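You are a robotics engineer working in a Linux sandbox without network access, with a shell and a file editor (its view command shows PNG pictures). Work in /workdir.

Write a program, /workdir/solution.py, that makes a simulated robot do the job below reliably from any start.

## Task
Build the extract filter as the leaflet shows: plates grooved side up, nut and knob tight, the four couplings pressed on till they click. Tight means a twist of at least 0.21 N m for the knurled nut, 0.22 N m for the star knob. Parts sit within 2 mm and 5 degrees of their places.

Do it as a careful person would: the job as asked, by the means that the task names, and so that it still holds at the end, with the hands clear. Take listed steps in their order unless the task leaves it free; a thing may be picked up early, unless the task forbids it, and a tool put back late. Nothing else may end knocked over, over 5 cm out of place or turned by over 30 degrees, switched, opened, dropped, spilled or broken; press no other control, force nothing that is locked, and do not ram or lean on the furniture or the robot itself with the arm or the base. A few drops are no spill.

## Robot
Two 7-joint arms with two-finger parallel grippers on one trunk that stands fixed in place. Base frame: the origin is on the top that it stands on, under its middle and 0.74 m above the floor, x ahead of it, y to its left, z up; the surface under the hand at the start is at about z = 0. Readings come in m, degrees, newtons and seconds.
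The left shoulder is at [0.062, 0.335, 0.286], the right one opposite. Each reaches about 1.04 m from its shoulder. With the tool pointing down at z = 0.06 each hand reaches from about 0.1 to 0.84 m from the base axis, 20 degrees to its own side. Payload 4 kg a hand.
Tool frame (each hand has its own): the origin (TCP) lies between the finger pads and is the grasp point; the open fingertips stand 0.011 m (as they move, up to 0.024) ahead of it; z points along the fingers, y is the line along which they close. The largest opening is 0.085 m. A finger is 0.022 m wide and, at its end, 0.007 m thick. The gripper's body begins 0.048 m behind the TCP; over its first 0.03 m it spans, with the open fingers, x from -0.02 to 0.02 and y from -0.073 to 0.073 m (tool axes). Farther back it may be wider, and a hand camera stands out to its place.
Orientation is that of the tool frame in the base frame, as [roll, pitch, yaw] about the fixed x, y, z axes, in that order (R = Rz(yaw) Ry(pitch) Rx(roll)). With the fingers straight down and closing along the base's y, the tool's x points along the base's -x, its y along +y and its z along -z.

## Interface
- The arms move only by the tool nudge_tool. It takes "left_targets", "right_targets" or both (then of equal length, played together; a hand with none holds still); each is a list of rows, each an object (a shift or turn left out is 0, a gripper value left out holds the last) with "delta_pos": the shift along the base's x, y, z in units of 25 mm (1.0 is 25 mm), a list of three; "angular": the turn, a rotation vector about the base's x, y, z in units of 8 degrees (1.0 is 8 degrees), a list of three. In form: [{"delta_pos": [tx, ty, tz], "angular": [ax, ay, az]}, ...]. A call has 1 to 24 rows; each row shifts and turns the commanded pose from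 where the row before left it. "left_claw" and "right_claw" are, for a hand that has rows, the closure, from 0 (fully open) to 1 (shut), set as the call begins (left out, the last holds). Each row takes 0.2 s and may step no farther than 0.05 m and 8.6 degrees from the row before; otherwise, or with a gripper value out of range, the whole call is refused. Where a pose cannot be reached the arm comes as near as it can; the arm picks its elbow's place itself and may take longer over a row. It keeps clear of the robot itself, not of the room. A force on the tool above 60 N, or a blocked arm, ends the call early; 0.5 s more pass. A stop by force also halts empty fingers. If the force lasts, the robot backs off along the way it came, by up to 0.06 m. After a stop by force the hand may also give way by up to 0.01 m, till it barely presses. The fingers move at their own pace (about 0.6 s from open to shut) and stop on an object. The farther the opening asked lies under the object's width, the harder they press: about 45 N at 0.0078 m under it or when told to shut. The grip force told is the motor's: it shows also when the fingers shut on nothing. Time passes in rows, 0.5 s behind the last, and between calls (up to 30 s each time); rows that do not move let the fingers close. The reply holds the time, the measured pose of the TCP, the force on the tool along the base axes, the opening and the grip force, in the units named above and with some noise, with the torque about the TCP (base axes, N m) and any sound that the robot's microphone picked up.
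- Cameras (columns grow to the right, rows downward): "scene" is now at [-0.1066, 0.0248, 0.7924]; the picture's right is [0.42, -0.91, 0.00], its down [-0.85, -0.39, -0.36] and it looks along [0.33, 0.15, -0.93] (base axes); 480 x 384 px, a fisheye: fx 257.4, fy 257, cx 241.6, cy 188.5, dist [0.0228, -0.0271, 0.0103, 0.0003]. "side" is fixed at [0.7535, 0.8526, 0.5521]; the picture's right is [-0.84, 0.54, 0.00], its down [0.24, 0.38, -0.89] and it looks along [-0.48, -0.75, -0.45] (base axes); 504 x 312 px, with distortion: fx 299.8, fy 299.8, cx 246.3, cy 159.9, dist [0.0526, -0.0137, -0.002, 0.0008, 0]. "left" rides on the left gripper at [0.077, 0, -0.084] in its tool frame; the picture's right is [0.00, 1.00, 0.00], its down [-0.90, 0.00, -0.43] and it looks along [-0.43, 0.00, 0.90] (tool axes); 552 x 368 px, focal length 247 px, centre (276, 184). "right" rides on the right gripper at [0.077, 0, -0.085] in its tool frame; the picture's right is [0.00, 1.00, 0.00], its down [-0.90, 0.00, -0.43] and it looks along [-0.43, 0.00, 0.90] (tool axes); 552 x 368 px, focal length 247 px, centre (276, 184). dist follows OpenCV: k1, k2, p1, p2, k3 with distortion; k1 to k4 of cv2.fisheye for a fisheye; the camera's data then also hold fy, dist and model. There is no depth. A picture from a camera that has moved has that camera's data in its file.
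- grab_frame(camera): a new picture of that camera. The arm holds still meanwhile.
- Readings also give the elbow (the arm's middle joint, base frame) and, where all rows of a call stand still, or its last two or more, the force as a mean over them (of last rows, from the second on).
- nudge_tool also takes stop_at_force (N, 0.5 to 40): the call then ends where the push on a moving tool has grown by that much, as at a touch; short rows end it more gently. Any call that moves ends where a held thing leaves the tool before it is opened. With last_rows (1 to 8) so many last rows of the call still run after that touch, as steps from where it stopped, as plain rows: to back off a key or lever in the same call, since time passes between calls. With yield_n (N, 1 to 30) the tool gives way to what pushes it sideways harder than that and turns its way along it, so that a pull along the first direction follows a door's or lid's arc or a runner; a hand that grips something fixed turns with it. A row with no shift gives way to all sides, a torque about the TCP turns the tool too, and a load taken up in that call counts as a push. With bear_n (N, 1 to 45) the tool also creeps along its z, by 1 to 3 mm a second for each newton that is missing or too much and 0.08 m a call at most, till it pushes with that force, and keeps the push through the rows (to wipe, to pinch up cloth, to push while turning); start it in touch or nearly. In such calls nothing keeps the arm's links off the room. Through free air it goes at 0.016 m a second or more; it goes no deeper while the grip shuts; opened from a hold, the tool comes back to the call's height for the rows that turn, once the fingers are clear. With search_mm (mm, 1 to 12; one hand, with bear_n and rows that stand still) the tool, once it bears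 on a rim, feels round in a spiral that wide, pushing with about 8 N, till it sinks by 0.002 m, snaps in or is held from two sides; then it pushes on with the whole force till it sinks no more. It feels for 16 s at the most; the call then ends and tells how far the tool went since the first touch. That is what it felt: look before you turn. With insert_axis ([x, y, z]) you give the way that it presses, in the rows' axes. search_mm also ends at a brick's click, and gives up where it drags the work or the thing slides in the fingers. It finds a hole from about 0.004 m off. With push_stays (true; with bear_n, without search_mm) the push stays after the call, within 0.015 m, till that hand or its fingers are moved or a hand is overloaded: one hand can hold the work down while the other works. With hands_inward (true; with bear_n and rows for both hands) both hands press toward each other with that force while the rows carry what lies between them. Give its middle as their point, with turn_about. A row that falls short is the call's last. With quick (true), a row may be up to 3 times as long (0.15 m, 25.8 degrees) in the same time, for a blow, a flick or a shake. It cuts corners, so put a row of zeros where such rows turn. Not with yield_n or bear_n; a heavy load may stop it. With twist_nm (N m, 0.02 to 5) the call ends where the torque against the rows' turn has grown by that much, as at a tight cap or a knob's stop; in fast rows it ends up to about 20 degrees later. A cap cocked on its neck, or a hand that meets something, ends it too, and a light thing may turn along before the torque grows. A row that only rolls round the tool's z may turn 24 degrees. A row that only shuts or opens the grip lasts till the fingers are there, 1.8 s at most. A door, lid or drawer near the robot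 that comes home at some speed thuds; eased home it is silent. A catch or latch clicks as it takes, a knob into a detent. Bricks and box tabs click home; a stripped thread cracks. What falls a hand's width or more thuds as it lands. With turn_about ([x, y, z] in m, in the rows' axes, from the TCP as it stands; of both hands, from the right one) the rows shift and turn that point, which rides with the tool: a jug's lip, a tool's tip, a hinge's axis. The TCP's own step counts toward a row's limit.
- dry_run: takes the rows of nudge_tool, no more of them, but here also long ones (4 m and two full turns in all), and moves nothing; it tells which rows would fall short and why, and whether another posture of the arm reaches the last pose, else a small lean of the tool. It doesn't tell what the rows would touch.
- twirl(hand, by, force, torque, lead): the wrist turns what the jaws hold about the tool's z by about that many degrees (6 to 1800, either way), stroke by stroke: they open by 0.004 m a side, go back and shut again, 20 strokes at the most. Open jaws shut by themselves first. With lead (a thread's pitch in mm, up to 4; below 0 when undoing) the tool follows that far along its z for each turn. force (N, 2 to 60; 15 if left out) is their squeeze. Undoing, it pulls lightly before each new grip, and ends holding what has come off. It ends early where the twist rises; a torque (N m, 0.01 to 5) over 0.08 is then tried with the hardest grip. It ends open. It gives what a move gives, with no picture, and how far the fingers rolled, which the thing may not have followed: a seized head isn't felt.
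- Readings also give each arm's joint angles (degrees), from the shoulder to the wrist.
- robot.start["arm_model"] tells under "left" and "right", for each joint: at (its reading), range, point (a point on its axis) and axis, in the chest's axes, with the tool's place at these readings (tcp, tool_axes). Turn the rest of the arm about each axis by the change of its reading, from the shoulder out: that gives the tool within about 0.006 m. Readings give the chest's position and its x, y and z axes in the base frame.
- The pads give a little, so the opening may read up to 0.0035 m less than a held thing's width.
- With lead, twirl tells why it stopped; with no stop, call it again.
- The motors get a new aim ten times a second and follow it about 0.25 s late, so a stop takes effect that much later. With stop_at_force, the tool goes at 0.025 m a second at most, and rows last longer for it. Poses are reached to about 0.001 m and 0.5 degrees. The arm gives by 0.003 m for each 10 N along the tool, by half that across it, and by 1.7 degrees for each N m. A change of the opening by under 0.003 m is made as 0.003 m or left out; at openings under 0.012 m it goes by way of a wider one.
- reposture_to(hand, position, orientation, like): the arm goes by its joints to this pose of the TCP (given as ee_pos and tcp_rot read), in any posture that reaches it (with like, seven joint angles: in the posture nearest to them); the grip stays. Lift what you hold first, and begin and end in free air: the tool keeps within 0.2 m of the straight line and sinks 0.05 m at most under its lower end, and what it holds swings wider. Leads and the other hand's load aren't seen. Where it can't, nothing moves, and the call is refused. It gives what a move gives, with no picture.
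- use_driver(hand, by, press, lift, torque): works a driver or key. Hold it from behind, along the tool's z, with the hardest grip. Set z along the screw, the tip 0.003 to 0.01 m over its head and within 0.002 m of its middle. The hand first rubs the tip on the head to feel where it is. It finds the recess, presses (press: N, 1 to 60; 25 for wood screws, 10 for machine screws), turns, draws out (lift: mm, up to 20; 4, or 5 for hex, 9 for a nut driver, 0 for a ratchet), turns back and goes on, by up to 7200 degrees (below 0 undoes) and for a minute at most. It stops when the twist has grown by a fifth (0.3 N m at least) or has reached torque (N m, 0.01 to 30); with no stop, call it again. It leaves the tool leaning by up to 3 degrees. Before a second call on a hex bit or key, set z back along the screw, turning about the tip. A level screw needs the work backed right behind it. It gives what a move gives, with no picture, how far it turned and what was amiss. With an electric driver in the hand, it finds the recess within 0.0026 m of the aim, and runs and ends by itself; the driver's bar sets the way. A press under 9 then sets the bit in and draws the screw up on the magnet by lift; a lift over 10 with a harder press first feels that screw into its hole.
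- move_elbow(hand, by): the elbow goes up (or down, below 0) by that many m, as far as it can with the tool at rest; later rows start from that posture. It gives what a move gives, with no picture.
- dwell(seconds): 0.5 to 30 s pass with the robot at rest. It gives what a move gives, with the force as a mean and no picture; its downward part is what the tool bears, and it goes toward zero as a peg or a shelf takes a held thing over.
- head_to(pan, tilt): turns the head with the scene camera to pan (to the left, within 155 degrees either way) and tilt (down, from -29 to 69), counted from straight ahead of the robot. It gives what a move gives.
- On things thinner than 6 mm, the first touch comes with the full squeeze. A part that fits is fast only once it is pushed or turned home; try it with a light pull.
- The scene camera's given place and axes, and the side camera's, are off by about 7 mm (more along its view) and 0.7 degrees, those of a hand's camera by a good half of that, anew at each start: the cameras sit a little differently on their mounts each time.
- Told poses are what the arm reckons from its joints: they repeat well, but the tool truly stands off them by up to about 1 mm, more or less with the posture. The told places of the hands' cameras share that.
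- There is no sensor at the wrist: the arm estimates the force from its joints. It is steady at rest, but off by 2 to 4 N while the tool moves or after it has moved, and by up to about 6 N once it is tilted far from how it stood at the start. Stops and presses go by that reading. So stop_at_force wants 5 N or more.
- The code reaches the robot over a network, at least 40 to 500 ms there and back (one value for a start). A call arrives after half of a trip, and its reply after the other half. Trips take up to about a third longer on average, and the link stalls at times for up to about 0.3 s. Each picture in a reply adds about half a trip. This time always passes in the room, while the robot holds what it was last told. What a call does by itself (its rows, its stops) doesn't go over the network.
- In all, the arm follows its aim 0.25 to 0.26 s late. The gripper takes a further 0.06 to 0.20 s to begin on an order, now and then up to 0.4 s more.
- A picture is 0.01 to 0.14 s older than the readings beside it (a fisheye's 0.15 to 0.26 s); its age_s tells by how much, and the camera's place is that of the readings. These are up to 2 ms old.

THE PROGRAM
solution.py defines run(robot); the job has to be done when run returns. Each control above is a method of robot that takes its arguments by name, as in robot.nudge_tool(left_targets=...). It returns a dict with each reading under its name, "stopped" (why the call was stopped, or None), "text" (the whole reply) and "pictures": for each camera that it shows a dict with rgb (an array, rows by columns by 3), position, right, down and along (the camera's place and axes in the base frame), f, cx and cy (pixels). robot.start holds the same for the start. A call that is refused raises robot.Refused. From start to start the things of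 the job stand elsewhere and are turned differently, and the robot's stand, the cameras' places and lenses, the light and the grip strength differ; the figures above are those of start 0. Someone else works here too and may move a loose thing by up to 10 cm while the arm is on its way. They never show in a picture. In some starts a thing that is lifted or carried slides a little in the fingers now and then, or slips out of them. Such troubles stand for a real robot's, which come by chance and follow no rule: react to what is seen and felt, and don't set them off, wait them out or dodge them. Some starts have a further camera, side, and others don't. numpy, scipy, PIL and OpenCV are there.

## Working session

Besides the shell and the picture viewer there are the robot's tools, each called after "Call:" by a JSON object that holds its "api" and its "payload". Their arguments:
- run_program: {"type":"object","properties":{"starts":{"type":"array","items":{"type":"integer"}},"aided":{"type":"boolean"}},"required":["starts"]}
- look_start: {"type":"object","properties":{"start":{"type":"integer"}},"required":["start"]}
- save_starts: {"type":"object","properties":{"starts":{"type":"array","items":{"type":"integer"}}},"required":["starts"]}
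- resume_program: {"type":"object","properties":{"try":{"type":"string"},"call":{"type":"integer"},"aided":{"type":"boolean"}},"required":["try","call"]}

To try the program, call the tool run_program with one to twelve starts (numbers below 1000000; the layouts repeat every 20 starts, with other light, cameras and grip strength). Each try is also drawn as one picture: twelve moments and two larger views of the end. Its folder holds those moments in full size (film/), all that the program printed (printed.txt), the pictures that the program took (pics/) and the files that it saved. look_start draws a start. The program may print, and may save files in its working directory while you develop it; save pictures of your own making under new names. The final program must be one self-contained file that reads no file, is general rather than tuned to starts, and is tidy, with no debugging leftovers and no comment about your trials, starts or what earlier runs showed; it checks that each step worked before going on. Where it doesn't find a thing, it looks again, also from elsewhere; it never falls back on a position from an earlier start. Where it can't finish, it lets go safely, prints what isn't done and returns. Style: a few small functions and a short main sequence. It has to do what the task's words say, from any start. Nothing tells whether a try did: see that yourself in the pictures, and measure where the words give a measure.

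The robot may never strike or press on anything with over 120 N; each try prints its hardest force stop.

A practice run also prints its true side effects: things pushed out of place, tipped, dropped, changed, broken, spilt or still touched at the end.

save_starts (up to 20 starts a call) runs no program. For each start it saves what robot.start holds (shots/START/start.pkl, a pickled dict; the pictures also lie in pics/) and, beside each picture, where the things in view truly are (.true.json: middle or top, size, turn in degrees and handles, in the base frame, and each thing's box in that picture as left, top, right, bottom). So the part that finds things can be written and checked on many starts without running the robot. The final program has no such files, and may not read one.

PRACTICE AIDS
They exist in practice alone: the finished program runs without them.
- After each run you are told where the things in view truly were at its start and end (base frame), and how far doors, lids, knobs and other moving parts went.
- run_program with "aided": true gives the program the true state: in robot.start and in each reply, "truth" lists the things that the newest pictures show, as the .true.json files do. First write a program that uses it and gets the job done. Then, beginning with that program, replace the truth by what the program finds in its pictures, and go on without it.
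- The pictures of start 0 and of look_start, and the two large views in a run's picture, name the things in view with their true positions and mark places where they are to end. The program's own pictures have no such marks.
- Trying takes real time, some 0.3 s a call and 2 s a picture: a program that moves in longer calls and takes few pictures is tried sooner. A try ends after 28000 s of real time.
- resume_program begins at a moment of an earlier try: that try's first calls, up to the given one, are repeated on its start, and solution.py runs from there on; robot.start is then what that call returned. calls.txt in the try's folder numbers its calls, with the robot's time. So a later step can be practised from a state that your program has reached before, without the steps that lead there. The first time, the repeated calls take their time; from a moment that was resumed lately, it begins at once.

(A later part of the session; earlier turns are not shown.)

```bash
cd /workdir; wc -l src/*.py; cat build.sh lg.sh
```

```text
  123 src/a_head.py
  162 src/b_vision.py
  191 src/c_motion.py
  147 src/d_place.py
  281 src/e_steps.py
  904 total
#!/bin/bash
# build.sh [dev tails...]
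cat src/*.py "$@" > solution.py && python3 -c "import ast;ast.parse(open('solution.py').read())" && python3 -m pyflakes solution.py 2>/dev/null; wc -l solution.py
#!/bin/bash
# lg.sh run from to
cut -c1-220 runs/$1*/log.txt | sed -E 's/stopped in row ([0-9]+) \([a-z]+ hand\): (.{14}).*( [0-9]+ \[.*)/STOP\1 \2\3/; s/stop_at_force/saf/; s/  +/ /g' | awk -v a=$2 -v b=$3 '$1+0>=a && $1+0<=b && $0 !~ /^ / && $2!="placing"'
```

```bash
cd /workdir; cat src/a_head.py src/b_vision.py
```

```text
"""Builds the extract filter: stacks plates and pads, closes the bell and presses on the couplings.

Lengths are in metres and angles in degrees.
"""
import itertools
from dataclasses import dataclass, field, replace

import cv2
import numpy as np
from scipy.ndimage import map_coordinates
from scipy.optimize import least_squares
from scipy.spatial.transform import Rotation

X, Y, UP = np.eye(3)
CIRCLE = np.array([[np.cos(a), np.sin(a)] for a in np.linspace(0, 2 * np.pi, 48, endpoint=False)])


class Setback(Exception):
    """A step did not work."""


def require(condition, complaint):
    if not condition:
        raise Setback(complaint)


def heading(angle):
    return np.array([np.cos(np.radians(angle)), np.sin(np.radians(angle)), 0])


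def bearing(direction):
    return np.degrees(np.arctan2(direction[1], direction[0]))


def at_height(point, height):
    return np.array([point[0], point[1], height])


def turn(axes, angles):
    return Rotation.from_euler(axes, angles, degrees=True).as_matrix()


def facing(yaw, tilt):
    """Tool axes of a hand that points down; tilt > 0 leans it to the yaw's side, camera uppermost."""
    return turn("ZY", [yaw, tilt + 180])


def angle_between(axes, other):
    return np.degrees(Rotation.from_matrix(axes @ other.T).magnitude())


# ---------------------------------------------------------------- the kit

@dataclass(frozen=True)
class Kind:
    name: str
    colour: str
    circles: tuple       # (radius, height) of the circles whose outline shows that colour
    height: float = 0
    width: float = 0     # across the grip
    tips: float = 0      # how far above its foot the fingertips take it
    leans: tuple = (0,)  # tilts of the hand with which it can be put in its place
    lies: bool = False
    squeeze: float = 0.01


GREEN = Kind("green plate", "green", ((0.029, 0), (0.029, 0.01)), 0.01, 0.058, 0.0015, (50,))
ORANGE = replace(GREEN, name="orange plate", colour="orange")
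PAD = Kind("filter pad", "pale", ((0.029, 0), (0.029, 0.004)), 0.0038, 0.058, -0.004, (50,))
DISC = Kind("pressure disc", "pale", ((0.029, 0.01),), 0.01, 0.058, 0.0015, (50,))
NUT = Kind("knurled nut", "brass", ((0.016, 0), (0.016, 0.014)), 0.014, 0.032, 0.002)
BELL = Kind("bell", "dark", ((0.0365, 0.1075), (0.0365, 0.116)), 0.135, 0.028, 0.121, (0, 15, 30))
WASHER = Kind("sealing washer", "red", ((0.011, 0), (0.011, 0.008)), 0.008, 0.022, 0.0015, (15, 30, 40, 50), squeeze=0.0018)
KNOB = Kind("star knob", "dark", ((0.01, 0), (0.0183, 0.0145), (0.018, 0.022)), 0.025, 0.035, 0.012)
GAUGE = Kind("gauge", "pale", ((0.0218, 0.041),), 0.043, 0.044, 0.028, (15, 30, -15, 40))
CAP = Kind("drain cap", "dark", ((0.0097, 0), (0.0097, 0.0225)), 0.024, 0.02, 0.008, (15, 30, -15, 40))
RED_TAIL = Kind("red tail", "red", ((0.011, 0), (0.011, 0.024)), 0.048, 0.022, 0.017, (50, 55, 60, -30, -35, -40), True)
BLUE_TAIL = replace(RED_TAIL, name="blue tail", colour="blue")

STACK = [GREEN, PAD, ORANGE, PAD, GREEN, PAD, ORANGE, PAD, GREEN, PAD, DISC]
PORTS = {GAUGE: 0.075, CAP: -0.075, RED_TAIL: 0.125, BLUE_TAIL: -0.125}  # along the base, from the rod
KIT = STACK + [NUT, BELL, WASHER, KNOB] + list(PORTS)

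SEAL = Kind("seal of the base", "red", ((0.038, 0.028),))
IN_MARK = Kind("red mark of the base", "red", ((0.011, 0.028), (0.011, 0.031)))
OUT_MARK = replace(IN_MARK, name="blue mark of the base", colour="blue")
MARKS = {SEAL: 0, IN_MARK: PORTS[RED_TAIL], OUT_MARK: PORTS[BLUE_TAIL]}

PEG_SEAT, BASE_TOP, PORT_SEAT, STACK_SEAT, SPIGOT_TOP, SHOULDER, ROD_TIP = 0.017, 0.028, 0.032, 0.036, 0.044, 0.125, 0.179


@dataclass(eq=False)
class Part:
    kind: Kind
    foot: np.ndarray  # middle of the face that goes downward on the filter
    axis: np.ndarray = field(default_factory=UP.copy)
    match: float = 0  # how well the picture showed it

    def points(self):
        across = np.linalg.svd(self.axis[None])[2][1:]
        return np.vstack([self.foot + height * self.axis + radius * CIRCLE @ across
                          for radius, height in self.kind.circles])

    def middle(self):
        return self.foot + self.axis * np.mean([height for _, height in self.kind.circles])

    def upright(self):
        return self.axis[2] > 0.7

    def radius(self):
        return max(radius for radius, _ in self.kind.circles)

    def moved(self, shift):
        return replace(self, foot=self.foot + shift)

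    def turned(self, axes):
        return replace(self, foot=axes @ self.foot, axis=axes @ self.axis)


def apart(part, other):
    return np.linalg.norm(part.middle()[:2] - other.middle()[:2])




# ---------------------------------------------------------------- seeing

class Picture:
    """A picture of a hand's camera."""

    def __init__(self, shot, hand):
        self.hand, self.rgb, self.scores = hand, shot["rgb"], None
        self.focal, self.centre = shot["f"], np.array([shot["cx"], shot["cy"]])
        self.told_position = np.array(shot["position"])
        self.told_axes = Rotation.from_matrix(np.array([shot["right"], shot["down"], shot["along"]]).T).as_matrix()

    def pose(self):
        mount = self.hand.mount
        return (self.told_position + self.told_axes @ mount[:3],
                self.told_axes @ Rotation.from_rotvec(mount[3:]).as_matrix())

    def project(self, points):
        position, axes = self.pose()
        local = (points - position) @ axes
        return local[..., :2] / np.maximum(local[..., 2:], 1e-3) * self.focal + self.centre

    def locate(self, pixel, height):
        position, axes = self.pose()
        ray = axes @ np.append(pixel - self.centre, self.focal)
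        return position + ray * (height - position[2]) / ray[2]

    def score(self, colour):
        """Above zero where the picture has that colour; the table's brown sets the white balance."""
        if self.scores is None:
            smooth = cv2.GaussianBlur(self.rgb.astype(np.float32), (0, 0), 0.7)
            red, light, blue = np.log((smooth + 8) / (self.hand.table_colour + 8)).astype(np.float32).transpose(2, 0, 1)
            warm, pink = red - blue + 0.3, red + blue - 2 * light - 0.02
            tint = np.interp(light, [-0.7, -0.2, 0.25, 1.25], [0.24, 0.16, 0.16, 0.56])
            plain = np.minimum(tint - abs(warm), 0.2 - abs(pink))
            glare = (smooth[..., 1] - self.hand.table_colour[1]) / (255 - self.hand.table_colour[1]) - 0.75
            self.scores = {
                "table": np.min([0.16 - abs(warm - 0.33), 0.09 - abs(pink), light + 0.9, 0.4 - light], axis=0),
                "green": np.minimum(-0.27 - pink, -0.6 * pink - warm),
                "orange": np.min([warm - 0.51, 0.2 * warm - pink, 0.4 * warm + pink], axis=0),
                "brass": np.maximum(np.min([-0.22 - pink, -0.4 * warm - pink, warm + 0.4 * pink], axis=0), glare),
                "red": np.min([pink - 0.15, pink - 0.3 * warm, warm - 0.1], axis=0),
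                "blue": np.minimum(-0.25 - warm, pink + 0.02),
                "tray": np.minimum(-0.2 - warm, 0.02 - pink),
                "pale": np.minimum(plain, 0.4 * (light - 0.05)),
                "dark": np.maximum(np.minimum(plain, 0.4 * (0.15 - light)), 0.4 * (-1 - light)),
            }
        return self.scores[colour]

    def sample(self, colour, pixels):
        """The colour's score at these pixels; NaN outside the picture."""
        return map_coordinates(self.score(colour), [pixels[..., 1], pixels[..., 0]], order=1, cval=np.nan)

    def outline(self, part):
        """The part's outermost pixel in each direction."""
        pixels = self.project(part.points())
        return pixels[(pixels @ CIRCLE.T).argmax(axis=0)]

    def edges(self, part, reach):
        """Where the part's colour ends nearest to its outline, as extents in each direction; NaN where it doesn't."""
        outline, steps = self.outline(part), np.arange(-reach, reach + 0.1, 0.5)
        scores = self.sample(part.kind.colour, outline[:, None] + steps[:, None] * CIRCLE[:, None])
        inner, outer = scores[:, :-1], scores[:, 1:]
        ends = (inner > 0) & (outer <= 0)
        offsets = np.where(ends, steps[:-1] + 0.5 * inner / np.where(ends, inner - outer, 1), np.inf)
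        nearest = offsets[np.arange(len(CIRCLE)), abs(offsets).argmin(axis=1)]
        return np.where(np.isfinite(nearest), (outline * CIRCLE).sum(axis=1) + nearest, np.nan)

    def misfit(self, part, edges):
        return (self.outline(part) * CIRCLE).sum(axis=1) - edges

    def pixels_per_metre(self, part):
        return self.focal / np.linalg.norm(part.middle() - self.pose()[0])


def fit(picture, part, reach=0.004, level=True):
    """Slides the part's outline onto the picture's edges, on its level or else across the line of sight."""
    scale = picture.pixels_per_metre(part)
    slides = np.linalg.svd([UP if level else part.middle() - picture.pose()[0]])[2][1:] / scale
    for pixels in (max(3, reach * scale), 3):
        edges = picture.edges(part, pixels)
        found = np.isfinite(edges)
        if found.sum() < 10:
            return replace(part, match=0)
        *slide, swell = least_squares(lambda p: picture.misfit(part.moved(p[:2] @ slides), edges)[found] + p[2],
                                      np.zeros(3), loss="soft_l1", f_scale=0.3, xtol=1e-3, ftol=1e-3).x
        part = part.moved(slide @ slides)
    agreeing = abs(picture.misfit(part, edges) + np.clip(swell, -0.7, 0.7)) < 0.6 + 0.0012 * scale
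    in_picture = np.isfinite(picture.sample(part.kind.colour, picture.outline(part) + 2 * CIRCLE))
    return replace(part, match=agreeing.sum() / max(in_picture.sum(), agreeing.sum(), 30))


def laid_out(picture, kind, middle):
    """The part whose middle lies there; a tail points where its barb hides the table."""
    if not kind.lies:
        part = Part(kind, np.zeros(3))
        return part.moved(middle - part.middle())
    directions = np.array([heading(angle) for angle in range(0, 360, 5)])
    barbs = middle + directions[:, None] * np.linspace(0.018, 0.034, 9)[:, None]
    covered = np.nan_to_num(np.clip(0.03 - picture.sample("table", picture.project(barbs)), 0, 0.12)).mean(axis=1)
    weights = np.clip(covered - 0.6 * covered.max(), 0, None) * (directions @ directions[covered.argmax()] > 0.8)
    axis = weights @ directions + 1e-9 * X
    axis /= np.linalg.norm(axis)
    return Part(kind, middle - 0.012 * axis, axis)


def spot(picture, kind, floor=0.0):
    """Things of that kind which the picture shows on this level."""
    mask = (picture.score(kind.colour) > 0).astype(np.uint8)
    height = floor + (kind.width / 2 if kind.lies else Part(kind, np.zeros(3)).middle()[2])
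    parts = []
    for contour in cv2.findContours(mask, cv2.RETR_EXTERNAL, cv2.CHAIN_APPROX_SIMPLE)[0]:
        blob = cv2.moments(cv2.convexHull(contour))
        if blob["m00"] < 25:
            continue
        middle = picture.locate(np.array([blob["m10"], blob["m01"]]) / blob["m00"], height)
        if np.linalg.norm(middle - picture.pose()[0]) > 0.75:
            continue
        part = laid_out(picture, kind, middle)
        if 0.4 < blob["m00"] / (1 + cv2.contourArea(picture.outline(part).astype(np.float32))) < 1.8:
            part = fit(picture, part)
            parts.append(fit(picture, laid_out(picture, kind, part.middle())) if kind.lies else part)
    return [part for part in parts if part.match > 0.5]


def stands_free(picture, part):
    """Whether the table, or for a pad on its peg the tray, shows around the part, as it doesn't around a drawing."""
    around = picture.outline(part) + (2 + 0.006 * picture.pixels_per_metre(part)) * CIRCLE
    ground = picture.sample("tray" if part.foot[2] > 0.015 else "table", around)
    return (ground > -0.02).sum() > 0.4 * np.isfinite(ground).sum()


def gather(pictures, wanted):
    """The wanted parts where the pictures agree best about them."""
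    levels = [(kind, 0) for kind in set(wanted)] + [(PAD, PEG_SEAT)] * (PAD in wanted)
    sightings = [part for picture in pictures for kind, floor in levels
                 for part in spot(picture, kind, floor) if stands_free(picture, part)]

    def support(part):
        shares = [other.match**3 for other in sightings if other.kind is part.kind and apart(other, part) < 0.012]
        return part.kind is not PAD or part.foot[2] > 0.015, sum(shares) + part.match

    parts = []
    for part in sorted(sightings, key=support, reverse=True):
        if sum(other.kind is part.kind for other in parts) < wanted.count(part.kind):
            if all(apart(part, other) > 0.02 for other in parts):
                parts.append(part)
    return parts


def table_colour(pictures):
    """The median colour of the ground in front of the robot."""
    ground = np.array([[x, y, 0] for x in np.arange(0, 0.45, 0.01) for y in np.arange(-0.4, 0.5, 0.01)])
    colours = []
    for picture in pictures:
        columns, rows = picture.project(ground).astype(int).T
        seen = (columns >= 0) & (columns < picture.rgb.shape[1]) & (rows >= 0) & (rows < picture.centre[1])
        colours.append(picture.rgb[rows[seen], columns[seen]])
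    return np.median(np.vstack(colours), axis=0)
```

```bash
cd /workdir; cat src/c_motion.py src/d_place.py
```

```text
# ---------------------------------------------------------------- moving

UPPER_ARM, FOREARM, WRIST = 0.4208, 0.3144, 0.3095
JOINT_LIMITS = np.array([175, 126, 175, 145, 175, 117, 175])
WIDEST, TOUCH = 0.085, 7
STILL = {"delta_pos": [0, 0, 0]}


def tip_reach(opening):
    """How far the fingertips stand ahead of the TCP."""
    return np.sqrt(0.057**2 - (opening / 2 - 0.0055)**2) - 0.0324


def hand_spheres(opening):
    """Spheres (x, y, z, radius in the tool frame) that cover the gripper, its camera and the wrist."""
    y, z = opening / 2, tip_reach(opening)
    half = [(0.007, y + 0.004, z - 0.004, 0.0045), (-0.007, y + 0.004, z - 0.004, 0.0045),
            (0.005, y + 0.007, z - 0.015, 0.008), (-0.005, y + 0.007, z - 0.015, 0.008),
            (0, y + 0.006, z - 0.031, 0.012), (0, y + 0.014, z - 0.054, 0.018), (0, y / 2 + 0.036, -0.055, 0.016),
            (0, y / 4 + 0.048, -0.08, 0.015), (0, 0.015, -0.068, 0.022), (-0.042, 0.008, -0.098, 0.018),
            (-0.042, 0.008, -0.112, 0.016), (0.053, 0.028, -0.157, 0.021)]
    middle = [(0.082, 0, -0.097, 0.02), (0.055, 0, -0.108, 0.012), (0.053, 0, -0.157, 0.021), (0, 0, -0.11, 0.04),
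              (0, 0, -0.15, 0.042), (0, 0, -0.19, 0.046), (0, 0, -0.23, 0.048), (0, 0, -0.27, 0.052)]
    return np.array(half + [(a, -b, c, radius) for a, b, c, radius in half] + middle)


def box(middle, top, radius=0, half=(0, 0), along=X):
    """An upright obstacle: a rectangle of these half sides, grown by the radius."""
    return [middle[0], middle[1], along[0], along[1], *half, radius, top]


def distances(boxes, spheres):
    """Gaps between each sphere (x, y, z, radius) and each box."""
    x, y, cos, sin, length, width, radius, top = np.array(boxes).T
    dx, dy, above = spheres[:, :1] - x, spheres[:, 1:2] - y, spheres[:, 2:3] - top

    def outside(a, b):
        return np.hypot(np.maximum(a, 0), np.maximum(b, 0)) + np.minimum(np.maximum(a, b), 0)

    beside = outside(abs(dx * cos + dy * sin) - length, abs(dy * cos - dx * sin) - width) - radius
    return outside(beside, above) - spheres[:, 3:]


class Hand:
    """One arm with its gripper and camera."""

    def __init__(self, robot, side):
        self.robot, self.side = robot, side
        self.mirror = 1 if side == "left" else -1
        self.shoulder = np.array([0.06, 0.33 * self.mirror, 0.286])
        self.signs = np.array([-self.mirror, 1, self.mirror, 1, self.mirror, 1, self.mirror])
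        self.mount = np.zeros(6)    # the camera's shift and turn from its told place
        self.table_colour = None    # as this camera shows it
        self.rod = None             # as this arm reckons it
        self.rod_axes = np.eye(3)   # the attitude in which it measured that
        self.load = None            # the held part, in the tool frame
        self.taken_with = None      # the attitude in which it was taken up
        self.sounds = ""
        self.read(robot.start)

    def read(self, reply):
        self.reply = reply
        self.position = np.array(reply[self.side + "_ee_pos"])
        self.axes = turn("xyz", reply[self.side + "_tcp_rot"])
        self.joints = np.array(reply[self.side + "_joint angles"])
        self.opening = reply[self.side + "_opening"]
        self.sounds += str(reply.get("heard", ""))

    def look(self):
        return Picture(self.robot.grab_frame(camera=self.side)["pictures"][self.side], self)

    def held(self):
        return self.load.turned(self.axes).moved(self.position)

    def hold(self, part):
        self.load = part.moved(-self.position).turned(self.axes.T)

    def forward(self, joints):
        """Tool position and axes at these joint angles."""
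        angles = joints * self.signs
        upper = turn("ZY", angles[:2])
        fore = upper @ turn("ZY", angles[2:4])
        axes = fore @ turn("ZYZ", angles[4:] + [0, 0, 180])
        return self.shoulder + UPPER_ARM * upper[:, 2] + FOREARM * fore[:, 2] + WRIST * axes[:, 2], axes

    def posture(self, position, axes):
        """Joint angles with the elbow straight up, the degrees that they have to spare, and the forearm's direction."""
        x, y, z = position - WRIST * axes[:, 2] - self.shoulder
        bend = (x * x + y * y + z * z - UPPER_ARM**2 - FOREARM**2) / (2 * UPPER_ARM * FOREARM)
        elbow = np.arccos(np.clip(bend, -1, 1))
        lean = np.arctan2(np.hypot(x, y), z) - np.arctan2(FOREARM * np.sin(elbow), UPPER_ARM + FOREARM * bend)
        swing, lean, elbow = np.degrees([np.arctan2(y, x), lean, elbow])
        fore = turn("ZY", [swing, lean + elbow])
        w = fore.T @ axes
        wrist = np.degrees([np.arctan2(w[1, 2], w[0, 2]), np.arccos(np.clip(w[2, 2], -1, 1)), np.arctan2(-w[2, 1], w[2, 0])])
        joints = np.array([swing, lean, 0, elbow, *wrist]) * self.signs
        spare = (JOINT_LIMITS - abs(joints)) * [0.5, 1, 1, 2, 0.3, 1, 0.5]
        return joints, min(*spare, elbow - 20, wrist[1] - 12), fore[:, 2]

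    def ease(self, position, axes, opening, boxes):
        """Above zero if the hand can come down to this pose: the lesser of spare degrees and half millimetres of room."""
        _, spare, fore = self.posture(position, axes)
        spare = min(spare, self.posture(position + 0.12 * UP, axes)[1])
        spheres = hand_spheres(opening)
        spheres[:, :3] = position + spheres[:, :3] @ axes.T
        arm = [[*position - WRIST * axes[:, 2] - back * fore, 0.055] for back in np.linspace(0, FOREARM, 6)]
        room = 2000 * min(distances(boxes, np.vstack([spheres, arm])).min(), 0.04)
        return min(spare, room) + 0.03 * max(spare, room)

    def play(self, rows, **options):
        """Runs rows; tells whether they ran to their end."""
        for first in range(0, len(rows), 24):
            self.read(self.robot.nudge_tool(**{self.side + "_targets": rows[first:first + 24]}, **options))
            if self.reply["stopped"]:
                return False
        return True

    def rows(self, poses, step=0.045):
        """Rows that lead from the present pose through these."""
        rows = []
        for (position, axes), (next_position, next_axes) in zip([(self.position, self.axes)] + poses, poses):
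            shift = next_position - position
            spin = Rotation.from_matrix(next_axes @ axes.T).as_rotvec(degrees=True)
            count = int(max(np.linalg.norm(shift) / step, np.linalg.norm(spin) / 8.4)) + 1
            rows += [{"delta_pos": list(shift / count / 0.025), "angular": list(spin / count / 8)}] * count
        return rows

    def follow(self, poses, step=0.045, **options):
        """Moves through these poses; tells whether the tool got to the last."""
        position, axes = poses[-1]
        return (self.play(self.rows(poses, step), **options)
                and np.linalg.norm(self.position - position) < 0.005 and angle_between(self.axes, axes) < 3)

    def move(self, position, axes=None, **options):
        return self.follow([(position, self.axes if axes is None else axes)], **options)

    def rise(self, height):
        return self.move(self.position + height * UP)

    def carry(self, foot, step=0.045):
        """Brings the held part's foot there; tells whether it touched nothing on the way."""
        shift = foot - self.held().foot
        shift[:2] -= np.clip(shift[:2] / 2, -0.0005, 0.0005)  # the arm's own scatter is only half made up for
        return self.move(self.position + shift, step=step, stop_at_force=TOUCH)

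    def feel(self, force):
        """Presses the held part down, feeling round for the way on."""
        self.play([STILL] * 2, bear_n=force, search_mm=3, insert_axis=[0, 0, -1])

    def open(self, width):
        self.play([STILL], **{self.side + "_claw": float(np.clip(1 - width / WIDEST, 0, 1))})

    def clear_height(self, arc, attitudes, boxes):
        """The least height at which the hand and its load pass over the boxes along this arc."""
        spheres = hand_spheres(self.opening)
        if self.load:
            heights = np.linspace(0, self.load.kind.height, 4)
            spheres = np.vstack([spheres] + [[*self.load.foot + h * self.load.axis, self.load.radius()] for h in heights])
        swept = np.vstack([np.c_[at_height(position, 0) + spheres[:, :3] @ axes.T, spheres[:, 3]]
                           for position, axes in zip(arc, attitudes)])
        low_boxes = [obstacle for obstacle in boxes if obstacle[-1] < 0.3] + [box((0, 0), 0, radius=2)]
        heights = np.arange(arc[:, 2].min(), 0.45, 0.015)
        return next((h for h in heights if distances(low_boxes, swept + [0, 0, h, 0]).min() > 0.025), 0.45)

    def travel(self, position, axes, boxes):
        """Rises, swings over the boxes to this pose and comes down to it."""
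        goal = self.posture(position, axes)[0]
        shares = np.linspace(0, 1, int(abs(goal - self.joints).max() / 6) + 3)[:, None]
        arc, attitudes = map(np.array, zip(*map(self.forward, self.joints + shares * (goal - self.joints))))
        arc += (1 - shares) * (self.position - arc[0]) + shares * (position - arc[-1])
        arc[:, 2] = np.linspace(self.position[2], position[2], len(arc))
        height = self.clear_height(arc, attitudes, boxes)
        arc[:, 2], attitudes[-1] = np.maximum(arc[:, 2], height), axes
        if height > self.position[2] + 0.003:
            self.move(arc[0])
        arrived = self.follow(list(zip(arc[1:], attitudes[1:]))) or self.move(arc[-1], axes)
        if not arrived or abs(self.posture(arc[-1], axes)[0] - self.joints).max() > 60:
            self.reposture(at_height(position, max(0.3, position[2], height + 0.05)), axes)
        require(self.move(position, axes) or self.move(position, axes), f"the {self.side} hand did not reach its place")

    def reposture(self, position, axes):
        """Goes to this pose by the joints, well above the table, and takes the planned posture there."""
        self.move(at_height(self.position, max(0.33, self.position[2])))
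        try:
            self.read(self.robot.reposture_to(hand=self.side, position=list(position), like=list(self.posture(position, axes)[0]),
                                              orientation=list(Rotation.from_matrix(axes).as_euler("xyz", degrees=True))))
        except self.robot.Refused:
            self.move(position, axes)
        require(np.linalg.norm(self.position - position) < 0.02, f"the {self.side} arm found no way to its place")


# ---------------------------------------------------------------- the workplace

STATIONS = [((0.36, 0.52), (0.38, 0.32), (0.3, 0.12)), ((0.22, 0.5), (0.5, 0.45), (0.46, 0.2), (0.26, 0.2), (0.36, 0.02))]
GRID = np.stack(np.meshgrid(np.arange(-0.2, 0.8, 0.005), np.arange(-0.8, 0.8, 0.005), 0, indexing="ij"), axis=-1)[:, :, 0]


def part_box(part):
    if part.upright():
        return box(part.foot, part.foot[2] + part.kind.height, part.radius())
    half = part.kind.height / 2
    return box(part.foot + half * part.axis, 2 * part.radius(), half=(half, part.radius()), along=part.axis)


def plan_view(pictures, colour):
    """The cells of the grid on the table's plane that any picture shows in that colour."""
    return np.any([np.nan_to_num(picture.sample(colour, picture.project(GRID))) > 0 for picture in pictures], axis=0)


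def furniture(pictures, rod):
    """Boxes for whatever stands right of the table, for the leaflet behind the base and for the tray."""
    bare, xs, ys = plan_view(pictures, "table"), GRID[:, 0, 0], GRID[0, :, 1]
    step_down = np.gradient(bare[(xs > 0.15) & (xs < rod[0] + 0.38)].mean(axis=0)) > 0.1
    edge = ys[step_down & (ys < rod[1] - 0.5)].max(initial=ys[0])
    foot = xs[np.argmax((xs > rod[0] + 0.1) & (bare[:, abs(ys - rod[1]) < 0.15].mean(axis=1) < 0.35))]
    span = ys[(bare[(xs > foot) & (xs < foot + 0.12)].mean(axis=0) < 0.35) & (abs(ys - rod[1]) < 0.3)]
    require(len(span) > 20, "the leaflet is not to be seen")
    boxes = [box((0.3, edge - 0.5), 0.17, half=(1, 0.5)), box((0.3, edge - 0.55), 0.27, half=(1, 0.5))]
    boxes += [box((foot + depth + 0.15, span.mean()), min(0.25, 1.3 * depth + 0.03), half=(0.15, np.ptp(span) / 2 + 0.005))
              for depth in np.arange(0, 0.19, 0.02)]
    blue = cv2.morphologyEx(plan_view(pictures, "tray").astype(np.uint8), cv2.MORPH_OPEN, np.ones((3, 3)))
    for contour in cv2.findContours(blue, cv2.RETR_EXTERNAL, cv2.CHAIN_APPROX_SIMPLE)[0]:
        if cv2.contourArea(contour) > 400:
            middle, sides, angle = cv2.minAreaRect(GRID[contour[:, 0, 1], contour[:, 0, 0], :2].astype(np.float32))
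            boxes.append(box(middle, 0.006, half=np.array(sides) / 2, along=heading(angle)))
    return boxes


def find_base(pictures):
    """Where the rod stands, and the way along the base to its red mark."""
    seals = [part for picture in pictures for part in spot(picture, SEAL)]
    marks = [part for picture in pictures for part in spot(picture, IN_MARK) + spot(picture, OUT_MARK)]
    for seal in sorted(seals, key=lambda part: -part.match):
        ways = [(mark.foot - seal.foot) / MARKS[mark.kind] for mark in marks if abs(apart(mark, seal) - 0.125) < 0.008]
        if len(ways) > 1:
            return seal.foot, heading(bearing(np.median(ways, axis=0)))
    raise Setback("the base is not to be seen")


def calibrate(hand, pictures, rod, along):
    """Sets the camera's mount so that all these pictures agree about the base; gives the base's direction."""
    def mark(kind, change):
        return Part(kind, rod + [*change[:2], 0] + MARKS[kind] * heading(bearing(along) + np.degrees(change[2])))

    fits = [(picture, fit(picture, mark(kind, np.zeros(3)), 0.01)) for picture in pictures for kind in MARKS]
    views = [(picture, part.kind, picture.edges(part, 3)) for picture, part in fits if part.match > 0.6]
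    require(len(views) > 5, f"the {hand.side} camera saw too little of the base")
    spread = np.array([0.0025] * 3 + [0.005] * 3 + [0.01, 0.01, 0.03])

    def misfits(unknowns):
        hand.mount, change = np.split(unknowns[:9] * spread, [6])
        swell = dict(zip(MARKS, unknowns[9:]))
        return np.concatenate([0.7 * unknowns] + [np.nan_to_num(picture.misfit(mark(kind, change), edges) + swell[kind])
                                                  for picture, kind, edges in views])

    best = least_squares(misfits, np.zeros(12), loss="soft_l1", f_scale=0.7, xtol=1e-4, ftol=1e-4).x[:9] * spread
    hand.mount = best[:6]
    return heading(bearing(along) + np.degrees(best[8]))


class Table:
    """The two hands and what they know of the things on the table."""

    def __init__(self, robot):
        self.hands = [Hand(robot, "left"), Hand(robot, "right")]
        self.rod = self.along = None
        self.fixed, self.loose, self.to_do = [], [], list(KIT)
        self.surveys = 0

    def boxes(self, hand, *parts):
        """What is in this hand's way, but for these parts and what they stand on."""
        arms = [box(other.shoulder, 0.36 if other is hand else 0.8, 0.05 if other is hand else 0.07) for other in self.hands]
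        boxes = np.array(self.fixed + [part_box(part) for part in self.loose] + arms + [box((0, 0), 1, 0.06)])
        for part in parts:
            boxes = boxes[distances(boxes, np.array([[*part.middle()[:2], -1, 0]]))[0] > 0]
        return boxes

    def park(self, hand):
        position = np.array([0.34, 0.56 * hand.mirror, 0.4])
        if np.linalg.norm(hand.position - position) > 0.02:
            hand.travel(position, facing(90 * hand.mirror, 12), self.boxes(hand))

    def go(self, hand, position, axes):
        for other in self.hands:
            if other is not hand:
                self.park(other)
        hand.travel(position, axes, self.boxes(hand))

    def look_from(self, hand, position, axes):
        self.go(hand, position, axes)
        return hand.look()

    def sweep(self):
        """Pictures of the whole table, from other places than the last time."""
        self.surveys += 1
        pictures = []
        for hand in self.hands:
            own = [self.look_from(hand, np.array([x, y * hand.mirror, 0.38]), facing(90 * hand.mirror, 12))
                   for x, y in STATIONS[(self.surveys - 1) % 2]]
            if hand.table_colour is None:
                hand.table_colour = table_colour(own)
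            pictures += own
        return pictures

    def survey(self):
        self.loose = gather(self.sweep(), self.to_do)

    def get_bearings(self):
        """Finds the base, the furniture and the parts, and calibrates both cameras on the base."""
        pictures = self.sweep()
        self.rod, self.along = find_base(pictures)
        self.loose = gather(pictures, self.to_do)
        self.fixed = furniture(pictures, self.rod) + [box(self.rod, ROD_TIP, 0.005),
                                                      box(self.rod, BASE_TOP, half=(0.142, 0.043), along=self.along),
                                                      box(self.rod, 0.012, half=(0.105, 0.06), along=self.along)]
        self.along = heading(bearing(sum(self.sight_rod(hand, pictures) for hand in self.hands[::-1])))
        self.loose = gather(pictures, self.to_do)
        self.fixed += [box(part.foot, 0.026, 0.005) for part in self.loose if part.kind is PAD]

    def sight_rod(self, hand, pictures):
        """Calibrates the camera and measures the rod in the attitude in which this hand will stack."""
        plate = Part(GREEN, at_height(self.rod, STACK_SEAT))
        hand.rod_axes = placing(self, hand, plate, 50)[1]
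        position, yaw = grip_position(plate, hand.rod_axes), bearing(hand.rod_axes[:, 0])
        views = [(at_height(self.rod, 0.23), facing(yaw + side, 0)) for side in (90, -90)]
        views = [view for view in views if hand.ease(*view, WIDEST, self.boxes(hand)) > 0]
        views += [(at_height(position, height), hand.rod_axes) for height in (0.34, 0.22)]
        close = [self.look_from(hand, *view) for view in views]
        require(hand.move(at_height(position, SHOULDER + 0.02), hand.rod_axes, stop_at_force=TOUCH), "the rod is in the way")
        close.append(hand.look())
        hand.rise(0.08)
        along = calibrate(hand, [picture for picture in pictures if picture.hand is hand] + close, self.rod, self.along)
        seal = fit(close[-1], Part(SEAL, self.rod), 0.01)
        require(seal.match > 0.5, "the seal is not to be seen")
        hand.rod = seal.foot
        return along
```

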